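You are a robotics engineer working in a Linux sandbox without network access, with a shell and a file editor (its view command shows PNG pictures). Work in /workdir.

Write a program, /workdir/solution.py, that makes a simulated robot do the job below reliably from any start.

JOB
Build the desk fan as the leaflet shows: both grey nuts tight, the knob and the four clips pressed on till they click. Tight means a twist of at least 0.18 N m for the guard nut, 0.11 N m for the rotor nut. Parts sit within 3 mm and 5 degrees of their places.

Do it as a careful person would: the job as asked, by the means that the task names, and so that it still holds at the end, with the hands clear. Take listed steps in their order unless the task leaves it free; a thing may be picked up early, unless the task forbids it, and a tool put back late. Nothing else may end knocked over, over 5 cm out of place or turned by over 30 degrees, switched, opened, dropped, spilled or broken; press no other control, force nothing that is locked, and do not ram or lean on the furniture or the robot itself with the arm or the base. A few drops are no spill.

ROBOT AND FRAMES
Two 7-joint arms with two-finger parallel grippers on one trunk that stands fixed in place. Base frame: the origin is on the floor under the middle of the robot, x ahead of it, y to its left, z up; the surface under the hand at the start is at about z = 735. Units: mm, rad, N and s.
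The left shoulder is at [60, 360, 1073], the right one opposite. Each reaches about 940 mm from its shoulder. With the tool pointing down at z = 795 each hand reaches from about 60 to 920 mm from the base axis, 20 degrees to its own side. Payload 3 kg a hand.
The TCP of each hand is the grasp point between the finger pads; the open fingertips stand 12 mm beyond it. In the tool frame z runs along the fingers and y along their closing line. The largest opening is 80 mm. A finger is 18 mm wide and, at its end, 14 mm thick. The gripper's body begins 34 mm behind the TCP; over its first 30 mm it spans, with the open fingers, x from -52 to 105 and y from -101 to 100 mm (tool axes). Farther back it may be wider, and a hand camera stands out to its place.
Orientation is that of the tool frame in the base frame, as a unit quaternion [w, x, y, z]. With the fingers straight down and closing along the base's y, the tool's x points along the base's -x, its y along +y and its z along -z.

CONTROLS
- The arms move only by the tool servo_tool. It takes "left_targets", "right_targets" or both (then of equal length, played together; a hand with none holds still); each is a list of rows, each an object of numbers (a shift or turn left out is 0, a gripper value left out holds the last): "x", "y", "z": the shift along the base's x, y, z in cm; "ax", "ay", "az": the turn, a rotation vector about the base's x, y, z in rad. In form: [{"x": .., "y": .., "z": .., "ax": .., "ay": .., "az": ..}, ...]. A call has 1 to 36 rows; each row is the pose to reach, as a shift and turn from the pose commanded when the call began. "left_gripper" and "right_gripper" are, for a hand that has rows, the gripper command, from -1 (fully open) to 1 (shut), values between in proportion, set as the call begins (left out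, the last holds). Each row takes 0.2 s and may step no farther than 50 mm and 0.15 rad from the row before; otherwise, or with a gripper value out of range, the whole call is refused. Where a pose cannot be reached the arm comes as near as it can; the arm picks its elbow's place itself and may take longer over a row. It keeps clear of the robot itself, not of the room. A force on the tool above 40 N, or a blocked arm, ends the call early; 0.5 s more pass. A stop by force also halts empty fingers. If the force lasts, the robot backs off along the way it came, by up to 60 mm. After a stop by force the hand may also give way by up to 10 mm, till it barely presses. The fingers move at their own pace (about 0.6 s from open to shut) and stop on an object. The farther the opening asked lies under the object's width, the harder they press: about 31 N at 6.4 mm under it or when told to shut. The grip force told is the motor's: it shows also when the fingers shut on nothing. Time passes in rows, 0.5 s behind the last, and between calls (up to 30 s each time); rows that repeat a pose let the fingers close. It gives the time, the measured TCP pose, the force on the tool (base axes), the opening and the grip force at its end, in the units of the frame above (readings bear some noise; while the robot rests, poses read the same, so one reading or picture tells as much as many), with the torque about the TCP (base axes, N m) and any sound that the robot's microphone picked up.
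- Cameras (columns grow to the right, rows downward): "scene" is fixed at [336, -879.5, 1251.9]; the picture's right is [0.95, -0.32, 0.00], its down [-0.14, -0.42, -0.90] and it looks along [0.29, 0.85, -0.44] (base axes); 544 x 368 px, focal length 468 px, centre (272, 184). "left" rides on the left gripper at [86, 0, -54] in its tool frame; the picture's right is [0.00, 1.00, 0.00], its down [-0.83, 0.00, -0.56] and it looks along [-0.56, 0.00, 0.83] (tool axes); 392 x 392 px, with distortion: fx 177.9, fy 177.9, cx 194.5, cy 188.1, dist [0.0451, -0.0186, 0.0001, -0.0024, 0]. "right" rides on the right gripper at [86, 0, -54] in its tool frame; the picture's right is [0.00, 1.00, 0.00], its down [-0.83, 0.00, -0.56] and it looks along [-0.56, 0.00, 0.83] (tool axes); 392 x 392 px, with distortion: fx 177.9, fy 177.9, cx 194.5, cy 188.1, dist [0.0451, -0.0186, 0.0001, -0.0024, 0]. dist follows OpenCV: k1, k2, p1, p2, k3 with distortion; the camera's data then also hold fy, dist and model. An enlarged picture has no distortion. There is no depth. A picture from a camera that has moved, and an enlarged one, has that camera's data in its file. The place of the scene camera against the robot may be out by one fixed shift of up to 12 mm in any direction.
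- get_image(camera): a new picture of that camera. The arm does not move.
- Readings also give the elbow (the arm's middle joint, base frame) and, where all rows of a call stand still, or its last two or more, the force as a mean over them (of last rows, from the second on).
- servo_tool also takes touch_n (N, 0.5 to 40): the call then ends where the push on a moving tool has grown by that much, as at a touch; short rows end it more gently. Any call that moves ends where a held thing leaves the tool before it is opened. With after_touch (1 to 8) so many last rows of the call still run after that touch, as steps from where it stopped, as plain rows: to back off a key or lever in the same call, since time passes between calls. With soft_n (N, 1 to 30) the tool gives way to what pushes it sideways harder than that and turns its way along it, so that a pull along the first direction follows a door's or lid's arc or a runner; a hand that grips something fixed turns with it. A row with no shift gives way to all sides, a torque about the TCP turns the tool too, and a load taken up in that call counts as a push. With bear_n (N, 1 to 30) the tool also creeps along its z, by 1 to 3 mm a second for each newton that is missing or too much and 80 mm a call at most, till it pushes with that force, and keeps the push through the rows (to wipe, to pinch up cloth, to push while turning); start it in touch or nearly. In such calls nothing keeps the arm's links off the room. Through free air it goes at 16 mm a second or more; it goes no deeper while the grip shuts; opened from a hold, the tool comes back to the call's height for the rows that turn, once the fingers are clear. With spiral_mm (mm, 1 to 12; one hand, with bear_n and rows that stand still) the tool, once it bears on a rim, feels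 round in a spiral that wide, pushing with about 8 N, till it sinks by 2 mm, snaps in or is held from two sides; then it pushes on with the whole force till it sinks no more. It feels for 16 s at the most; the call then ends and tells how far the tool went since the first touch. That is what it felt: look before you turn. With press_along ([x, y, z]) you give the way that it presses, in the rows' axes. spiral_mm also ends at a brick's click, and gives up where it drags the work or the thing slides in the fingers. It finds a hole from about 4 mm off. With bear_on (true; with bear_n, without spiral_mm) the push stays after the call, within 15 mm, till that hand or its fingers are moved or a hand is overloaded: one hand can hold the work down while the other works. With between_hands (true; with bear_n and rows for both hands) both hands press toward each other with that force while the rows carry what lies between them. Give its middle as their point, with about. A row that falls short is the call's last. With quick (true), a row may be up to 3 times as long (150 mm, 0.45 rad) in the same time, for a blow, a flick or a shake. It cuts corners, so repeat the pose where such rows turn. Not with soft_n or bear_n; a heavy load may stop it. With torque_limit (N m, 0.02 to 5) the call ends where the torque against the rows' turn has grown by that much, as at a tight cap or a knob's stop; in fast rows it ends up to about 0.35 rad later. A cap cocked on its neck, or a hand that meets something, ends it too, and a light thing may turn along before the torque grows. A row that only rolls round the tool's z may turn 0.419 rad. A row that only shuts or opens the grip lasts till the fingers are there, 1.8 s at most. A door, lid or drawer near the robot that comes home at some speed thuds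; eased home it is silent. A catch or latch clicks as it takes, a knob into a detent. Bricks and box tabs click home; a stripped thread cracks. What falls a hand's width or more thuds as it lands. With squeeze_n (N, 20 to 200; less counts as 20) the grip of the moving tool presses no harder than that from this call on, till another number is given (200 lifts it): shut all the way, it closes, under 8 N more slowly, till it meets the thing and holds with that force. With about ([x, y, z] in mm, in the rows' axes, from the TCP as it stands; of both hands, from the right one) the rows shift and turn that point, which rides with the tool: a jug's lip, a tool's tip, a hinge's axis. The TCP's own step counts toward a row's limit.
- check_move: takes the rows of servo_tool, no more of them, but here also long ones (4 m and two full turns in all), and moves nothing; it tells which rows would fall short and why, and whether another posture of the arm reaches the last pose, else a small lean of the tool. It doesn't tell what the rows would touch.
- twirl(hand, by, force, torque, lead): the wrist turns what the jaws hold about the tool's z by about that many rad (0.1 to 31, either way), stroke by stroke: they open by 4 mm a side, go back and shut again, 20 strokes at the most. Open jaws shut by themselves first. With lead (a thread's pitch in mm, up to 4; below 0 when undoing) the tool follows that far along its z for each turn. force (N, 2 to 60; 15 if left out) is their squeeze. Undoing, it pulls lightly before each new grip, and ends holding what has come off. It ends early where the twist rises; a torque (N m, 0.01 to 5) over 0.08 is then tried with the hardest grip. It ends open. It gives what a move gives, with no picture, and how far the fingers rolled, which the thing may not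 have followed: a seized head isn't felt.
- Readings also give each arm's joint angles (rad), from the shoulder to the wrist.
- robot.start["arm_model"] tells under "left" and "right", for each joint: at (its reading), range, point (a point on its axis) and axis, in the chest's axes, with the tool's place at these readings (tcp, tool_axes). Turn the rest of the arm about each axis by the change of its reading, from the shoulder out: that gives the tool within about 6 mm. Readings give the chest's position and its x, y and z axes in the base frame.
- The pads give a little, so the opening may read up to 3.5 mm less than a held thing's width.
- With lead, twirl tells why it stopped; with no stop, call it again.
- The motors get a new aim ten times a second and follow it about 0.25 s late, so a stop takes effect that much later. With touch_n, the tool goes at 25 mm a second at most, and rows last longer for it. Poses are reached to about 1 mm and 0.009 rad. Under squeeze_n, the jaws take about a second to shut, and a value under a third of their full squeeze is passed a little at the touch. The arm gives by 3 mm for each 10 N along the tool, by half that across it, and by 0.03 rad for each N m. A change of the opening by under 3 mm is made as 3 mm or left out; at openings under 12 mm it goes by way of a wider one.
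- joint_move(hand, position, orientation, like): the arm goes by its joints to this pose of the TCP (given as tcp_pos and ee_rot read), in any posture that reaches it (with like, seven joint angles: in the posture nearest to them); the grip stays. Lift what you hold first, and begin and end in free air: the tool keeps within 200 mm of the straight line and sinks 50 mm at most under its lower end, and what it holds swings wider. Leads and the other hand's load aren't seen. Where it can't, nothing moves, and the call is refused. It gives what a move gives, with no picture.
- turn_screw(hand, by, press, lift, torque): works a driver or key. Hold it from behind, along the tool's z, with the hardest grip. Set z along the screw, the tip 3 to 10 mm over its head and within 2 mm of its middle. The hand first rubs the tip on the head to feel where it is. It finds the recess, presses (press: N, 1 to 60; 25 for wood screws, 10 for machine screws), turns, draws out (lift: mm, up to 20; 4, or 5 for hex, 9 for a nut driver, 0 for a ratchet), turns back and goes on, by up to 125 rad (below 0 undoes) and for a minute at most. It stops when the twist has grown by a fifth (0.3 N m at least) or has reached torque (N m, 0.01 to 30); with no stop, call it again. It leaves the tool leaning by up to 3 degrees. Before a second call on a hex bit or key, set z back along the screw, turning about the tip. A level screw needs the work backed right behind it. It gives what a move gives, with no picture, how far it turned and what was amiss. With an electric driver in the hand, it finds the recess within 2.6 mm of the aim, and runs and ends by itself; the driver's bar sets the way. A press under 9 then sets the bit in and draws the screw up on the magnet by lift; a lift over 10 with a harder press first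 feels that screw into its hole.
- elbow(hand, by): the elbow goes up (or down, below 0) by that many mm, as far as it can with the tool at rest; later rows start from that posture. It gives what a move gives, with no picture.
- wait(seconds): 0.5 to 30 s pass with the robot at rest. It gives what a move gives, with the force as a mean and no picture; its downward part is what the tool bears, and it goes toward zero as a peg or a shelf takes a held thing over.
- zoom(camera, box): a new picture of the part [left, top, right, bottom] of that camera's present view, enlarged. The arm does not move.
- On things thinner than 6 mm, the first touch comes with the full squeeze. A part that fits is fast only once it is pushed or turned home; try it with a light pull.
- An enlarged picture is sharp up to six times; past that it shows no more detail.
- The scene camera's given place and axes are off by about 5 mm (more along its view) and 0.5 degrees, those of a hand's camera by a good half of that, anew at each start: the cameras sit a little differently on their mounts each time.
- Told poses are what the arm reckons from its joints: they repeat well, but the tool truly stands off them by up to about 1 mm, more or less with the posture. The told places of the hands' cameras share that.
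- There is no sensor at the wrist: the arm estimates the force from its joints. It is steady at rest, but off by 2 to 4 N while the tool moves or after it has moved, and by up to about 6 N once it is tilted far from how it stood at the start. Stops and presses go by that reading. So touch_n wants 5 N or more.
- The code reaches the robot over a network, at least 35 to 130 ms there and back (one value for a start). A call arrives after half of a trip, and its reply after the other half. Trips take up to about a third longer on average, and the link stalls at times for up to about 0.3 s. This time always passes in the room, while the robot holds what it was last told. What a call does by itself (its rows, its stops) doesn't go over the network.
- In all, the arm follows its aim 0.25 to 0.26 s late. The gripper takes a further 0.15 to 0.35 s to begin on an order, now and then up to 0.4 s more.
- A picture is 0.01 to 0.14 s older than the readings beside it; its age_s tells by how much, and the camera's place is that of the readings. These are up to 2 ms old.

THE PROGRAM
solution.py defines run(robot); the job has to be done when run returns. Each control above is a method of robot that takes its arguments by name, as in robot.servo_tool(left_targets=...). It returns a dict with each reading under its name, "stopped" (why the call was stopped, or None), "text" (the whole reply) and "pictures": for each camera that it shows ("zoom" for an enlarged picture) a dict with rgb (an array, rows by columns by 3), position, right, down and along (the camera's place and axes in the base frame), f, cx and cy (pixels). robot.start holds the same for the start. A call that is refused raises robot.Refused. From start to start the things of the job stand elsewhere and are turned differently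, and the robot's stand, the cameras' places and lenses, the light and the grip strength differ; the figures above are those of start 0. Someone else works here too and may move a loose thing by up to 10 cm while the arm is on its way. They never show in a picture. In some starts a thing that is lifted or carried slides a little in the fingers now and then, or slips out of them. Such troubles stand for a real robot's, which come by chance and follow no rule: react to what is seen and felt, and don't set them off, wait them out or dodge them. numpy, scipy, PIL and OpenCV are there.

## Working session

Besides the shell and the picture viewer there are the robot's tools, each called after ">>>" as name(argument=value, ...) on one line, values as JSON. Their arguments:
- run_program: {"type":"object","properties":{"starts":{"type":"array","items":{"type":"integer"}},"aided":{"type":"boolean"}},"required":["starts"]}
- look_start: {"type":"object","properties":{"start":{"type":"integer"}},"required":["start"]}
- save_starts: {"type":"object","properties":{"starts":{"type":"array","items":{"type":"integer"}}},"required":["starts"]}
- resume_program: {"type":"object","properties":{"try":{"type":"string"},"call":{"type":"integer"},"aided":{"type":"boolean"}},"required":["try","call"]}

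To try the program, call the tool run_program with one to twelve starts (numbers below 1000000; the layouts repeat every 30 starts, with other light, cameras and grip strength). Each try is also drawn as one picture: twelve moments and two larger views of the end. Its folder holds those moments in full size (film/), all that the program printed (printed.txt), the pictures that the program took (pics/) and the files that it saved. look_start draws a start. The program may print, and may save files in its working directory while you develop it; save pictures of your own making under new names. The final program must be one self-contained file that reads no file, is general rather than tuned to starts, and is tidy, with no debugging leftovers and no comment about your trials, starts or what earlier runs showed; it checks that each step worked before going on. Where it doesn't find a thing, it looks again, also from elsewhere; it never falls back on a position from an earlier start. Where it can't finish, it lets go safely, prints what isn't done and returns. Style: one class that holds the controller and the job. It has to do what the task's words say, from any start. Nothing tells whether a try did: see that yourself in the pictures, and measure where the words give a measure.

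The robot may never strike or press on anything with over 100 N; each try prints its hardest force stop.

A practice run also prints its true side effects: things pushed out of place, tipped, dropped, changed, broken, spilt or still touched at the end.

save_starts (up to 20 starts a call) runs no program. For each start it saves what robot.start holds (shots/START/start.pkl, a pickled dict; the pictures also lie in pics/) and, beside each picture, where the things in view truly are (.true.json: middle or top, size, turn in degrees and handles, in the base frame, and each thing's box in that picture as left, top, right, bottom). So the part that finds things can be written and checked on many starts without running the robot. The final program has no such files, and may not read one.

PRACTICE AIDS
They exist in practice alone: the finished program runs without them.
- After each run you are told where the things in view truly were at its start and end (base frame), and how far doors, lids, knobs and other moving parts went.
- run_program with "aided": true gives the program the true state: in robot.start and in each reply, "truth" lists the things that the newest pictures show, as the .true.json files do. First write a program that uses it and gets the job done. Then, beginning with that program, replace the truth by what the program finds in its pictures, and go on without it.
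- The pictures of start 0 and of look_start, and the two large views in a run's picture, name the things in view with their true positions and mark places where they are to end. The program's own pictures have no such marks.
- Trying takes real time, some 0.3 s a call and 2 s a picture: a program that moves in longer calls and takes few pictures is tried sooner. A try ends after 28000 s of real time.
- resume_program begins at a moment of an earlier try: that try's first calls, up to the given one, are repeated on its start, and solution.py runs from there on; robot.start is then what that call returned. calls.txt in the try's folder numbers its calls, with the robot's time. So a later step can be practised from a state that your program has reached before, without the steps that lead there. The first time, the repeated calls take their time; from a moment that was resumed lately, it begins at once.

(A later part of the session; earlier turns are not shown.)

View /workdir/v/a.png

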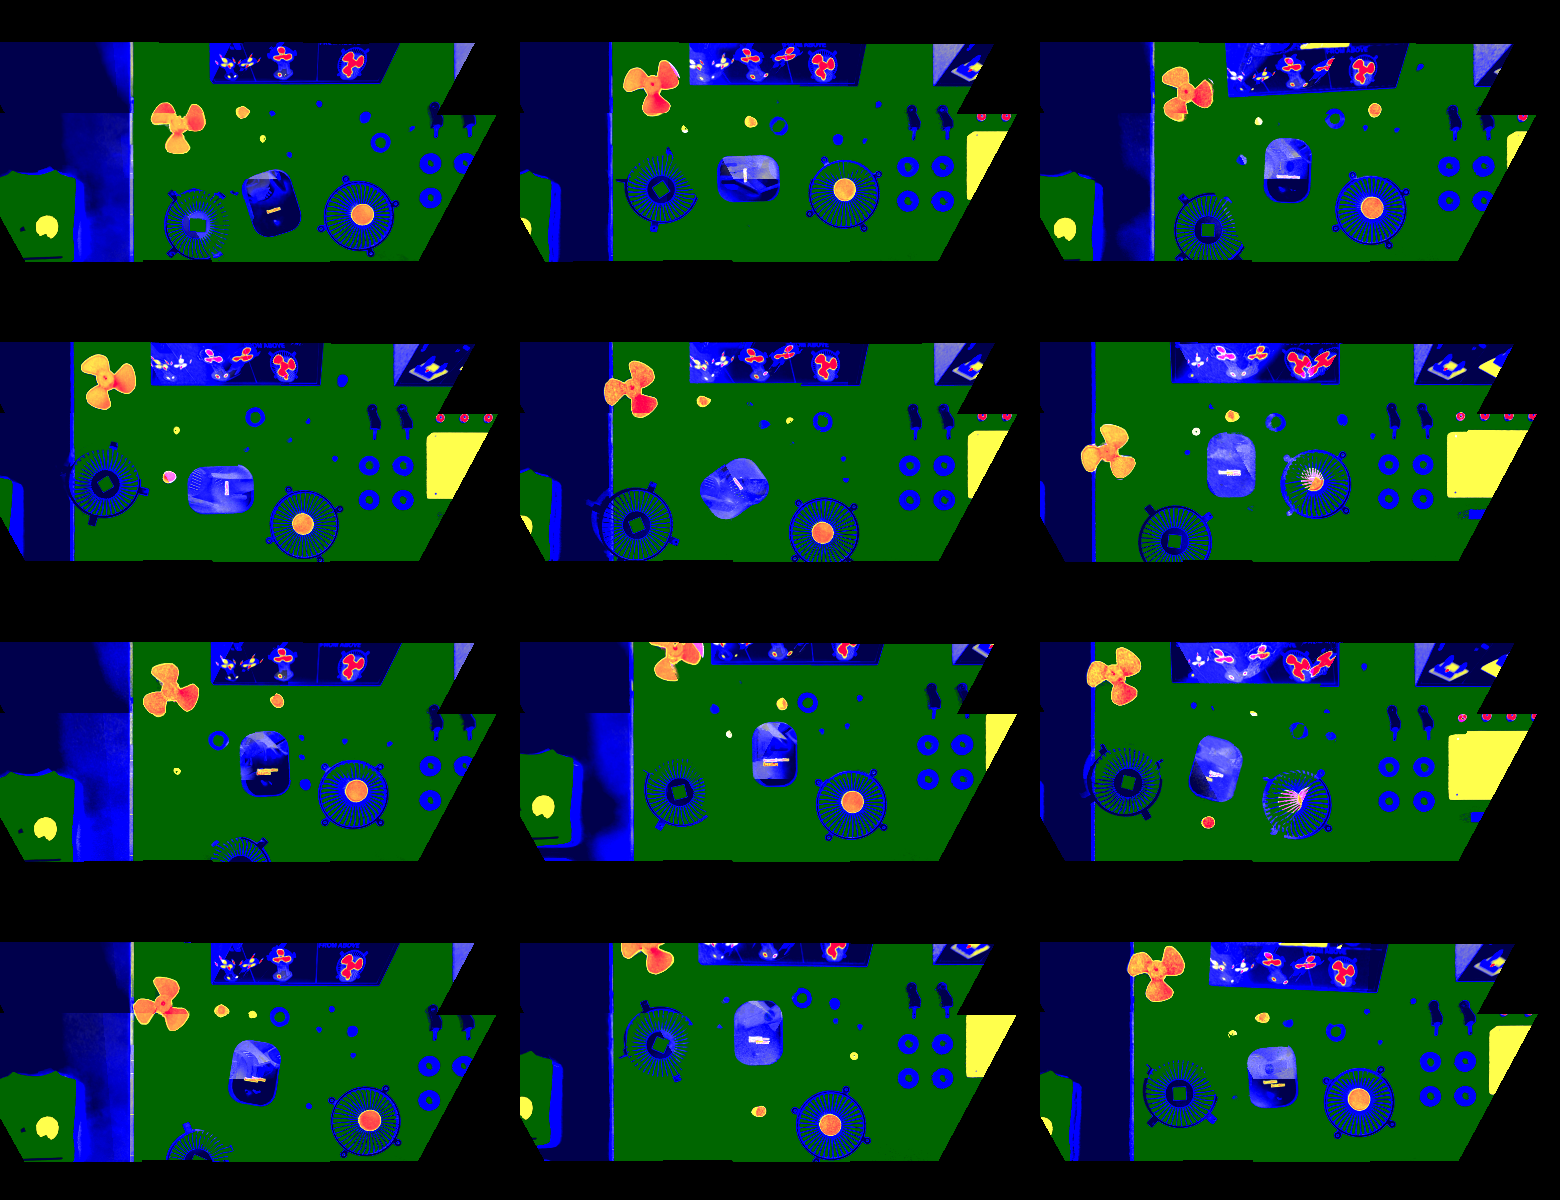

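```bash
cd /workdir; cat src/core.py
```

```text
import itertools
import math
from types import SimpleNamespace

import cv2
import numpy as np
from scipy.spatial.transform import Rotation

TABLE = 735.0
UP = np.array([0.0, 0.0, 1.0])
DOWN = np.diag([-1.0, 1.0, -1.0])
MOUNT_AT = np.array([86.0, 0.0, -54.0])
MOUNT_AXES = Rotation.from_euler("zy", [90.0, -34.22], degrees=True).as_matrix()

# Kinds of edge: weights on the change of log colour from the inside outwards.
ANY, LIGHT, DARK, ORANGE, ON_MAT = range(5)
EDGE_WEIGHTS = np.array([[0, 0, 0], [-.5, -.1, -.4], [.33, .33, .33], [-.7, .3, .4], [-1.5, 2, -.5]])


def turn(vector):
    return Rotation.from_rotvec(vector).as_matrix()


def turn_of(matrix):
    return Rotation.from_matrix(matrix).as_rotvec()


def spin(angle):
    return turn([0.0, 0.0, angle])


def heading(angle):
    return np.array([math.cos(angle), math.sin(angle), 0.0])


def pose(at, axes=None):
    return SimpleNamespace(at=np.array(at, float), axes=np.eye(3) if axes is None else axes)


def place(frame, points):
    """Points of a frame, in that frame's parent."""
    return frame.at + np.asarray(points, float) @ frame.axes.T


def within(frame, points):
    """Points of a frame's parent, in that frame."""
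    return (np.asarray(points, float) - frame.at) @ frame.axes


def chain(outer, inner):
    return pose(place(outer, inner.at), outer.axes @ inner.axes)


def inverse(frame):
    return pose(-frame.at @ frame.axes, frame.axes.T)


def make_view(picture, camera):
    """A picture with its camera's pose, and its smoothed log colours."""
    smooth = cv2.GaussianBlur(picture["rgb"].astype(np.float32), (0, 0), 0.9)
    return SimpleNamespace(at=camera.at, axes=camera.axes, f=picture["f"], rgb=picture["rgb"],
                           centre=np.array([picture["cx"], picture["cy"]]) - 0.5,
                           log=np.log(smooth + 12.0), hidden=None)


def project(view, points):
    local = within(view, points)
    return view.centre + view.f * local[..., :2] / np.maximum(local[..., 2:], 1.0)


def on_level(view, pixels, z):
    """Where the rays of these pixels meet the level z."""
    flat = (np.asarray(pixels, float) - view.centre) / view.f
    rays = np.concatenate([flat, np.ones_like(flat[..., :1])], -1) @ view.axes.T
    return view.at + rays * (z - view.at[2]) / np.minimum(rays[..., 2:], -0.05)


def sample(image, pixels, border=cv2.BORDER_REPLICATE):
    grid = pixels.reshape(pixels.shape[0], -1, 2).astype(np.float32)
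    values = cv2.remap(image, grid, None, cv2.INTER_LINEAR, borderMode=border)
    return values.reshape(pixels.shape[:-1] + image.shape[2:])


def in_sight(view, pixels, margin=3):
    rows, columns = view.rgb.shape[:2]
    seen = np.all((pixels > margin) & (pixels < np.array([columns, rows]) - 1 - margin), -1)
    if view.hidden is not None:
        spots = np.clip(pixels, 0, [columns - 1, rows - 1]).astype(int)
        seen &= view.hidden[spots[..., 1], spots[..., 0]] == 0
    return seen


# An edge is an array of rows: point (3), tangent (3), kind.  Seen from the camera,
# the thing lies to the left of the tangent.
def line(start, end, kind, count=12):
    start, end = np.array(start, float), np.array(end, float)
    points = start + np.linspace(0, 1, count)[:, None] * (end - start)
    tangent = (end - start) / np.linalg.norm(end - start)
    return np.column_stack([points, np.tile(tangent, (count, 1)), np.full(count, kind)])


def ring(radius, z, kind, count=48, centre=(0.0, 0.0), hole=False):
    a = np.linspace(0, 2 * math.pi, count, endpoint=False)
    way = -1.0 if hole else 1.0
    return np.column_stack([centre[0] + radius * np.cos(a), centre[1] + radius * np.sin(a),
                            np.full(count, z), -way * np.sin(a), way * np.cos(a),
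                            np.zeros(count), np.full(count, kind)])


def solid(profile, centre=(0.0, 0.0)):
    """Surface points of a round body, from its (radius, z) profile."""
    return np.vstack([ring(radius, z, ANY, 72, centre)[:, :3] for radius, z in profile])


def silhouette(view, frame, points, kind, count=64):
    """The outline of the convex body that these points of the frame span."""
    pixels = project(view, place(frame, points))
    order = cv2.convexHull(pixels.astype(np.float32), clockwise=True, returnPoints=False)[:, 0]
    order = np.append(order, order[0])
    run = np.append(0, np.cumsum(np.linalg.norm(np.diff(pixels[order], axis=0), axis=1)))
    stops = (np.arange(count) + 0.5) * run[-1] / count

    def along(where):
        return np.column_stack([np.interp(where % run[-1], run, points[order, k]) for k in range(3)])

    tangents = along(stops + run[-1] / 300) - along(stops - run[-1] / 300)
    tangents /= np.linalg.norm(tangents, axis=1, keepdims=True) + 1e-9
    return np.column_stack([along(stops), tangents, np.full(count, kind)])


def edge_pixels(view, frame, edge):
    """Where an edge's points show, and its outward normals there."""
    pixels = project(view, place(frame, edge[:, :3]))
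    step = project(view, place(frame, edge[:, :3] + 0.05 * edge[:, 3:6])) - pixels
    step /= np.linalg.norm(step, axis=1, keepdims=True) + 1e-9
    return pixels, np.column_stack([-step[:, 1], step[:, 0]])


def edge_strength(view, pixels, normals, kinds, reach):
    """The strength of each point's kind of edge, pixel by pixel along its normal."""
    across = np.arange(-reach - 2, reach + 3)[None, :, None, None] * normals[:, None, None]
    sideways = np.arange(-2, 3)[None, None, :, None] * (normals[:, ::-1] * [1, -1])[:, None, None]
    colours = sample(view.log, pixels[:, None, None] + across + sideways).mean(2)
    change = colours[:, 2:] - colours[:, :-2]
    signed = np.einsum("nsc,nc->ns", change, EDGE_WEIGHTS[kinds])
    return np.where((kinds == ANY)[:, None], np.linalg.norm(change, axis=2) / 1.7, signed)


def find_edges(view, pixels, normals, kinds, reach):
    """How far along its normal each point's edge lies, and whether there is one."""
    strength = edge_strength(view, pixels, normals, kinds, reach)
    middle, before, after = strength[:, 1:-1], strength[:, :-2], strength[:, 2:]
    offsets = np.arange(-reach, reach + 1)
    peaks = np.where((middle >= before) & (middle > after), np.minimum(middle, 0.25 + 0.2 * middle), 0)
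    best = np.argmax(peaks * (1 - 0.5 * (offsets / reach) ** 2), axis=1)
    rows = np.arange(len(best))
    a, b, c = before[rows, best], middle[rows, best], after[rows, best]
    found = peaks[rows, best] > 0.025
    return offsets[best] + np.where(found, 0.5 * (a - c) / np.minimum(a - 2 * b + c, -1e-6), 0), found


def nudged(frame, step):
    return pose(frame.at + step[:3], turn(step[3:]) @ frame.axes)


def fit_pose(views, outline, guess, freedom, reaches=(4.0, 2.5, 1.5, 1.0, 0.7, 0.7)):
    """Lay a model's edges on those of the pictures.

    outline(view, frame) gives the edges that the view should show, freedom how far the
    three shifts and three turns may stray from the guess, and reaches how far (mm) each
    round searches.  The result also holds its support: the share of the edges found.
    """
    freedom = np.array(freedom, float) + 1e-5
    total = np.zeros(6)
    frame, support = guess, 0.0
    for reach_mm in reaches:
        slopes, misses, scales, hits = [], [], [], []
        for view in views:
            edge = outline(view, frame)
            pixels, normals = edge_pixels(view, frame, edge)
            seen = in_sight(view, pixels)
            if seen.sum() < 4:
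                continue
            edge, pixels, normals = edge[seen], pixels[seen], normals[seen]
            per_mm = view.f / np.median(within(view, place(frame, edge[:, :3]))[:, 2])
            reach = max(3, int(round(reach_mm * per_mm)))
            miss, found = find_edges(view, pixels, normals, edge[:, 6].astype(int), reach)
            moved = [project(view, place(nudged(frame, 1e-3 * unit), edge[:, :3])) for unit in np.eye(6)]
            slopes.append(np.column_stack([np.sum((m - pixels) * normals, 1) * 1e3 for m in moved])[found])
            misses.append(miss[found])
            scales.append(np.tile([max(1.0, reach / 4), max(1.5, 0.4 * per_mm)], (found.sum(), 1)))
            hits.append(len(found))
        if not hits or sum(map(len, misses)) < 8:
            support = 0.0
            break
        slope, miss, scale = np.vstack(slopes), np.concatenate(misses), np.vstack(scales)
        step = np.zeros(6)
        for widen in (4.0, 2.0, 1.4, 1.0, 1.0, 1.0):
            weight = 0.15 / (1 + ((miss - slope @ step) / (widen * scale[:, 0])) ** 2) ** 2
            step = np.linalg.solve(slope.T @ (slope * weight[:, None]) + np.diag(freedom ** -2),
                                   slope.T @ (weight * miss) - total * freedom ** -2)
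        total += step
        frame = nudged(guess, total)
        support = np.sum(np.abs(miss - slope @ step) < scale[:, 1]) / sum(hits)
    return SimpleNamespace(at=frame.at, axes=frame.axes, support=float(support))


def shift_scores(view, frame, edge, shifts, slack):
    """How well an edge lies on the picture under each of these shifts, give or take slack mm."""
    points = place(frame, edge[:, :3])
    normals = edge_pixels(view, frame, edge)[1]
    gap = max(1.5, slack * view.f / np.median(within(view, points)[:, 2]))
    smooth = cv2.GaussianBlur(view.log, (0, 0), gap / 2)
    pixels = project(view, points[None] + shifts[:, None])
    change = sample(smooth, pixels + gap * normals) - sample(smooth, pixels - gap * normals)
    kinds = edge[:, 6].astype(int)
    strength = np.where(kinds == ANY, np.linalg.norm(change, axis=2) / 1.7,
                        np.einsum("snc,nc->sn", change, EDGE_WEIGHTS[kinds]))
    return np.mean(np.tanh(strength / 0.3) * in_sight(view, pixels), axis=1)


def lattice(extents, step):
    """Shifts that fill a box of these half sizes."""
    ranges = [step * np.arange(-int(extent / step), int(extent / step) + 1) for extent in extents]
    return np.stack(np.meshgrid(*ranges, indexing="ij"), -1).reshape(-1, 3)


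def search_pose(views, outline, guess, shifts, slack):
    """The guess, moved by the shift under which its edges fit best."""
    scores = sum(shift_scores(view, guess, outline(view, guess), shifts, slack) for view in views)
    return pose(guess.at + shifts[np.argmax(scores)], guess.axes)
```

```bash
cd /workdir; cat src/models.py src/ctl.py src/survey.py
```

```text
# Outlines of a finger, as the hand's camera sees it with the jaws shut.
FINGER_EDGES = np.array([
    [[7.52, 8.3, 10.79, 7.43, 2.5, 10.7], [8.91, 9.4, -4.53, 8.82, 9.45, 7.85],
     [-6.75, 8.04, -5.85, 7.46, 8.03, -5.87], [-8.55, 2.0, -5.42, -8.64, 7.0, -5.5],
     [9.25, 14.15, -4.55, 8.75, 14.35, 7.47], [9.82, 22.34, -17.13, 8.99, 16.11, -6.56]],
    [[7.42, -2.5, 10.64, 7.49, -8.3, 10.75], [8.74, -9.4, 7.85, 8.78, -9.43, -4.54],
     [7.46, -7.96, -5.85, -6.75, -7.93, -5.85], [-8.66, -7.0, -5.5, -8.57, -2.0, -5.41],
     [8.43, -14.44, 7.45, 8.65, -14.44, -4.58], [8.82, -16.17, -6.51, 9.84, -22.24, -17.19]]])

# Round bodies: radius, radius of the top face, bottom, top, radius of the bore.
ROUND = {
    "knob": (14.0, 13.5, 0.0, 16.0, None),
    "guard nut": (24.7, 24.4, 0.0, 11.0, 14.3),
    "spacer": (9.0, 8.6, 0.0, 9.0, 4.6),
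    "rotor": (20.0, 18.8, 0.0, 22.0, 4.6),
    "rotor nut": (14.0, 12.8, 0.0, 16.6, None),
    "dome": (23.0, 21.0, 35.0, 47.0, None),
    "clip": (8.0, 7.4, 0.0, 18.0, None),
}
PIN = np.array([78.0, 0.0, 31.0])
PEGS = np.array([99.0 * heading(math.pi / 4 + k * math.pi / 2) for k in range(4)])


def finger_edge(side, width):
    shift = np.array([0.0, side * width / 2, 0.0])
    kinds = (DARK, DARK, DARK, DARK, ANY, ANY)
    return np.vstack([line(ends[:3] + shift, ends[3:] + shift, kind, 14)
                      for ends, kind in zip(FINGER_EDGES[(1 - side) // 2], kinds)])


def turned(edge, angle):
    axes = spin(angle)
    return np.column_stack([edge[:, :3] @ axes.T, edge[:, 3:6] @ axes.T, edge[:, 6]])


def square(half, z, kind, hole=False):
    way = -1.0 if hole else 1.0
    side = line([half, way * (2 - half), z], [half, way * (half - 2), z], kind, 10)
    return np.vstack([turned(side, k * math.pi / 2) for k in range(4)])


def post(view, frame, profile, centre, kind, count=32):
    """The outline of a round post, without its foot."""
    edge = silhouette(view, frame, solid(profile, centre), kind, count)
    return edge[edge[:, 2] > profile[0][1] + 0.1]


def round_outline(name, kind):
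    radius, face, bottom, top, bore = ROUND[name]
    profile = [(radius, bottom), (radius, top - 0.8 * (radius - face)), (face, top)]
    rings = [ring(face, top, ANY, 32)] + ([ring(bore, top, ANY, 32)] if bore else [])

    def outline(view, frame):
        if name in ("rotor", "dome"):
            return np.vstack([post(view, frame, profile, (0, 0), kind, 64)] + rings)
        return np.vstack([silhouette(view, frame, solid(profile), kind)] + rings)
    return outline


def base_points():
    corners = [(65, 20), (-15, 20), (-15, -20), (65, -20)]
    return np.array([np.array([x, y, z]) + (40 - inset) * heading(a + k * math.pi / 2)
                     for inset, z in ((0, 2), (0, 14), (1.2, 16.8), (4, 18))
                     for k, (x, y) in enumerate(corners) for a in np.linspace(0, math.pi / 2, 5)])


def base_outline(view, frame):
    return silhouette(view, frame, base_points(), ON_MAT, 120)


def pin_outline(view, frame):
    return np.vstack([post(view, frame, [(3, 20), (3, 27.5), (2.2, 31)], PIN[:2], ANY),
                      ring(2.2, 31, ANY, 16, PIN[:2])])


def shaft_outline(view, frame):
    return np.vstack([post(view, frame, [(4, 174), (4, 180.3), (3, 182)], (0, 0), ANY),
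                      ring(3, 182, ANY, 24)])


def head_outline(view, frame):
    head = post(view, frame, [(33, 112), (33, 122), (32.1, 124.1), (30, 125)], (0, 0), LIGHT, 64)
    return np.vstack([shaft_outline(view, frame), head, square(16, 128, ANY), ring(12.8, 141, ANY)])


def plate_outline(view, frame):
    return np.vstack([ring(35, 4, LIGHT), square(16.6, 4, ANY, hole=True)])


def peg_outline(index):
    def outline(view, frame):
        return post(view, frame, [(2.6, 40), (2.6, 47), (1.8, 50)], PEGS[index, :2], ANY, 24)
    return outline


def tab_outline(view, frame):
    block = np.array([[x, y, z] for x in (80, 107) for y in (-8, 8) for z in (30, 34)], float)
    edges = [silhouette(view, frame, block @ spin(math.pi / 4 + k * math.pi / 2).T, LIGHT, 32) for k in range(4)]
    edge = np.vstack(edges)
    return edge[np.hypot(edge[:, 0], edge[:, 1]) > 89]


def bowl_outline(view, frame):
    rim = silhouette(view, frame, solid([(86, 24), (86, 34)]), LIGHT, 96)
    return np.vstack([rim, plate_outline(view, frame), tab_outline(view, frame)])


def eyelet_outline(view, frame):
    edges = []
    for centre in PEGS[:, :2]:
        outer = silhouette(view, frame, solid([(8.65, 0), (8.65, 4)], centre), LIGHT, 28)
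        edges += [outer[np.hypot(outer[:, 0], outer[:, 1]) > 97], ring(3.8, 4, ANY, 14, centre, hole=True)]
    return np.vstack(edges)


def dome_outline(view, frame):
    return np.vstack([round_outline("dome", ORANGE)(view, frame), eyelet_outline(view, frame)])
class Controller:
    def __init__(self, robot):
        self.robot = robot
        self.now = dict(robot.start)
        self.hands = {}
        for name, side in (("left", 1), ("right", -1)):
            hand = SimpleNamespace(name=name, side=side, lens=robot.start["pictures"][name], yaw=0.0,
                                   mount=pose(MOUNT_AT, MOUNT_AXES), holds=None)
            hand.aim = self.tool(hand)
            hand.told_mount = within(hand.aim, hand.lens["position"])
            self.hands[name] = hand

    # Readings and motion

    def call(self, control, **arguments):
        reply = getattr(self.robot, control)(**arguments)
        self.now.update(reply)
        return reply

    def reading(self, hand, name):
        return np.array(self.now[f"{hand.name}_{name}"], float)

    def tool(self, hand):
        return pose(self.reading(hand, "tcp_pos"), Rotation.from_quat(np.roll(self.reading(hand, "ee_rot"), -1)).as_matrix())

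    def stance(self, hand, frame):
        """A tool pose as position, lean and yaw."""
        down = frame.axes[:, 2]
        lean = np.cross(-UP, down)
        lean *= math.atan2(np.linalg.norm(lean), -down[2]) / (np.linalg.norm(lean) + 1e-12)
        flat = turn(-lean) @ frame.axes @ DOWN
        yaw = math.atan2(flat[1, 0], flat[0, 0])
        return np.array([*frame.at, *lean[:2], hand.yaw + wrapped(yaw - hand.yaw)])

    def rows(self, start, stances):
        rows = []
        for stance in stances:
            goal = stance_pose(stance)
            values = [*(goal.at - start.at) / 10, *turn_of(goal.axes @ start.axes.T)]
            rows.append(dict(zip(("x", "y", "z", "ax", "ay", "az"), map(float, values))))
        return rows

    def move(self, hand, *goals, pace=45.0, rest=1, opening=None, **options):
        """Take a hand through these stances in straight lines."""
        steps, last = [], self.stance(hand, hand.aim)
        first = last
        for goal in goals:
            change = goal - last
            count = math.ceil(max(np.linalg.norm(change[:3]) / pace, np.linalg.norm(change[3:]) / 0.14))
            steps += [last + change * (k + 1) / count for k in range(count)]
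            last = goal
        steps += [last] * max(rest, not steps)
        if opening is not None:
            options[f"{hand.name}_gripper"] = float(np.clip(1 - opening / 40, -1, 1))
        while steps:
            count = sum(1 for _ in itertools.takewhile(lambda s: abs(s[5] - first[5]) < 2.8, steps[:36]))
            part, steps = steps[:count], steps[count:]
            reply = self.call("servo_tool", **{f"{hand.name}_targets": self.rows(hand.aim, part)}, **options)
            first = part[-1]
            hand.yaw, hand.aim = first[5], stance_pose(first)
            if reply["stopped"] or "bear_n" in options or "soft_n" in options or np.linalg.norm(self.tool(hand).at - hand.aim.at) > 3:
                self.resync(hand)
            if reply["stopped"]:
                break
        return reply

    def resync(self, hand):
        hand.aim = self.tool(hand)
        hand.yaw = self.stance(hand, hand.aim)[5]

    def here(self, hand):
        return self.stance(hand, hand.aim)

    # Pictures

    def look(self, hand, point, radius):
        """An enlarged view of the ball of this radius round a point."""
        lens = hand.lens
        local = within(chain(self.tool(hand), hand.mount), point)
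        flat = local[:2] / local[2]
        spread = flat @ flat
        pixel = np.array([lens["cx"], lens["cy"]]) + lens["f"] * flat * (1 + spread * (lens["dist"][0] + spread * lens["dist"][1]))
        half = float(np.clip(lens["f"] * radius / local[2] * math.sqrt(1 + spread), 16, 195))
        pixel = np.clip(pixel, half, 392 - half)
        picture = self.call("zoom", camera=hand.name, box=[round(float(v), 1) for v in (*(pixel - half), *(pixel + half))])["pictures"]["zoom"]
        return self.view_of(hand, picture)

    def view_of(self, hand, picture):
        told = np.array([picture["right"], picture["down"], picture["along"]], float).T
        axes = Rotation.from_matrix(told @ MOUNT_AXES.T).as_matrix()
        tool = pose(np.array(picture["position"]) - axes @ hand.told_mount, axes)
        view = make_view(picture, chain(tool, hand.mount))
        view.tool = tool
        return view

    def finger_views(self, hand):
        width, views = float(self.reading(hand, "width")), []
        for side in (1, -1):
            view = self.look(hand, place(self.tool(hand), [2, side * (width / 2 + 7), -1]), 22)
            view.at, view.axes, view.edge = MOUNT_AT, MOUNT_AXES, finger_edge(side, width)
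            views.append(view)
        return views

    def calibrate(self, hand):
        """Find how the hand's camera sits on its mount, from where it sees the fingers."""
        views = self.finger_views(hand)
        self.move(hand, opening=40, rest=5)
        views += self.finger_views(hand)
        shifts = lattice((8, 8, 14), 1.0) @ MOUNT_AXES.T
        guess = search_pose(views[:2], lambda view, _: view.edge[:56:2], pose([0, 0, 0]), shifts, 0.8)
        seen = fit_pose(views, lambda view, _: view.edge, guess, [3, 3, 3, .004, .004, .004], (1.5, 1, .7, .5, .5))
        hand.mount = chain(inverse(seen), pose(MOUNT_AT, MOUNT_AXES))
        return seen.support


def wrapped(angle):
    return (angle + math.pi) % (2 * math.pi) - math.pi


def stance_pose(stance):
    return pose(stance[:3], turn([stance[3], stance[4], 0.0]) @ spin(stance[5]) @ DOWN)


def upright(at, yaw):
    return np.array([*at, 0.0, 0.0, yaw])


def raised(stance, by):
    return stance + [0, 0, by, 0, 0, 0]
# The table is mapped on a grid of cells; CELLS holds their x and y.
CELL = 2.5
CELLS = np.stack(np.meshgrid(np.arange(100, 1150, CELL), np.arange(-750, 750, CELL), indexing="ij"), -1)
SOLID, ORANGE_TINT, BRASS_TINT, GREY_TINT, BARE = range(5)
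HUE_WEIGHTS = np.array([[-.7, 1, -.3], [1, 0, -1], [1, -1, 0], [.33, .33, .33]], np.float32)


def ramp(values, low, high):
    return np.clip((values - low) / (high - low), 0, 1)


def mat_hue(views):
    """The usual greenness, warmth, redness and brightness of the mat in these views."""
    hues = np.vstack([view.log[::4, ::4].reshape(-1, 3) for view in views]) @ HUE_WEIGHTS.T
    return np.median(hues[hues[:, 0] > 0.55 * np.percentile(hues[:, 0], 85)], axis=0)


def tints(view, mat):
    """For each pixel: how far it is not mat, orange, brass and dark grey."""
    green, warm, red, bright = np.moveaxis(view.log @ HUE_WEIGHTS.T - mat.astype(np.float32), -1, 0)
    neutral, yellow = ramp(-green, 0.04, 0.12), ramp(warm, 0.15, 0.35)
    orange = ramp(-green, 0.26, 0.34) * yellow
    grey = neutral * (1 - yellow) * ramp(warm, -0.45, -0.3) * ramp(-bright, -0.65, -0.4)
    return np.dstack([np.maximum(neutral, yellow), orange, yellow * (1 - orange), grey])


def overhead(views, z):
    """Maps of what all views agree stands at this height over the table."""
    points = np.dstack([CELLS, np.full(CELLS.shape[:2], TABLE + z)])
    bare, colours = np.zeros(CELLS.shape[:2], np.float32), np.zeros((*CELLS.shape[:2], 4), np.float32)
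    for view in views:
        pixels = project(view, points)
        tint, seen = sample(view.tints, pixels), in_sight(view, pixels, 1)
        bare = np.maximum(bare, (1 - tint[..., SOLID]) * seen)
        colours = np.maximum(colours, tint * seen[..., None])
    return np.dstack([colours * (1 - bare[..., None]), bare])


def band(inner, outer, centre=(0.0, 0.0)):
    """Points that fill a flat ring."""
    points = lattice((outer, outer, 0), 1.0)[:, :2]
    return points[(np.hypot(*points.T) >= inner) & (np.hypot(*points.T) <= outer)] + centre


def base_band(inner, outer):
    """Points that lie this far outside the foot of the stand."""
    points = lattice((140, 140, 0), 2.0)[:, :2]
    beyond = np.hypot(*np.maximum(np.abs(points - (25, 0)) - (40, 20), 0).T) - 40
    return points[(beyond >= inner) & (beyond <= outer)]


TABS = np.vstack([band(0, 7, peg[:2]) for peg in PEGS])
# What a thing looks like from above: terms of tint, height and points.
PATTERNS = {
    "stand": [(SOLID, 10, base_band(-12, -4)), (BARE, 10, base_band(5, 12)), (SOLID, 115, band(15, 28))],
    "bowl": [(SOLID, 30, band(82, 86)), (BARE, 30, band(91, 96)), (SOLID, 6, band(25, 33)), (BARE, 6, band(0, 12)),
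             (SOLID, 30, TABS)],
    "dome": [(SOLID, 6, band(82, 86)), (BARE, 6, band(91, 96)), (ORANGE_TINT, 44, band(0, 19)), (SOLID, 6, TABS)],
    "rotor": [(ORANGE_TINT, 10, band(10, 18)), (ORANGE_TINT, 10, band(35, 55)), (BARE, 10, band(71, 76))],
    "knob": [(ORANGE_TINT, 6, band(0, 11)), (BARE, 6, band(18, 22))],
    "guard nut": [(GREY_TINT, 6, band(17, 22)), (BARE, 6, band(6, 11)), (BARE, 6, band(29, 33))],
    "spacer": [(BRASS_TINT, 6, band(0, 8)), (BARE, 6, band(13, 17))],
    "rotor nut": [(GREY_TINT, 6, band(0, 12)), (BARE, 6, band(18, 22))],
    "clip": [(GREY_TINT, 6, band(0, 6)), (BARE, 6, band(11, 15))],
}
SYMMETRY = {"stand": 2 * math.pi, "bowl": math.pi / 2, "dome": math.pi / 2}


def match(levels, name):
    """For each cell: how well the thing's pattern fits there, and at which yaw."""
    yaws = np.arange(0, SYMMETRY.get(name, 0.1), 0.13)
    best, best_yaw = np.zeros(CELLS.shape[:2], np.float32), np.zeros(CELLS.shape[:2])
    for yaw in yaws:
        score = 1.0
        for tint, z, points in PATTERNS[name]:
            points = points @ spin(yaw)[:2, :2].T / CELL
            half = int(np.abs(points).max()) + 1.5
            kernel = np.histogram2d(*points.T, bins=int(2 * half), range=[[-half, half]] * 2)[0] / len(points)
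            score = score * cv2.filter2D(levels(z)[..., tint], -1, kernel, borderType=cv2.BORDER_CONSTANT)
        best_yaw[score > best] = yaw
        best = np.maximum(best, score)
    return best, best_yaw
```

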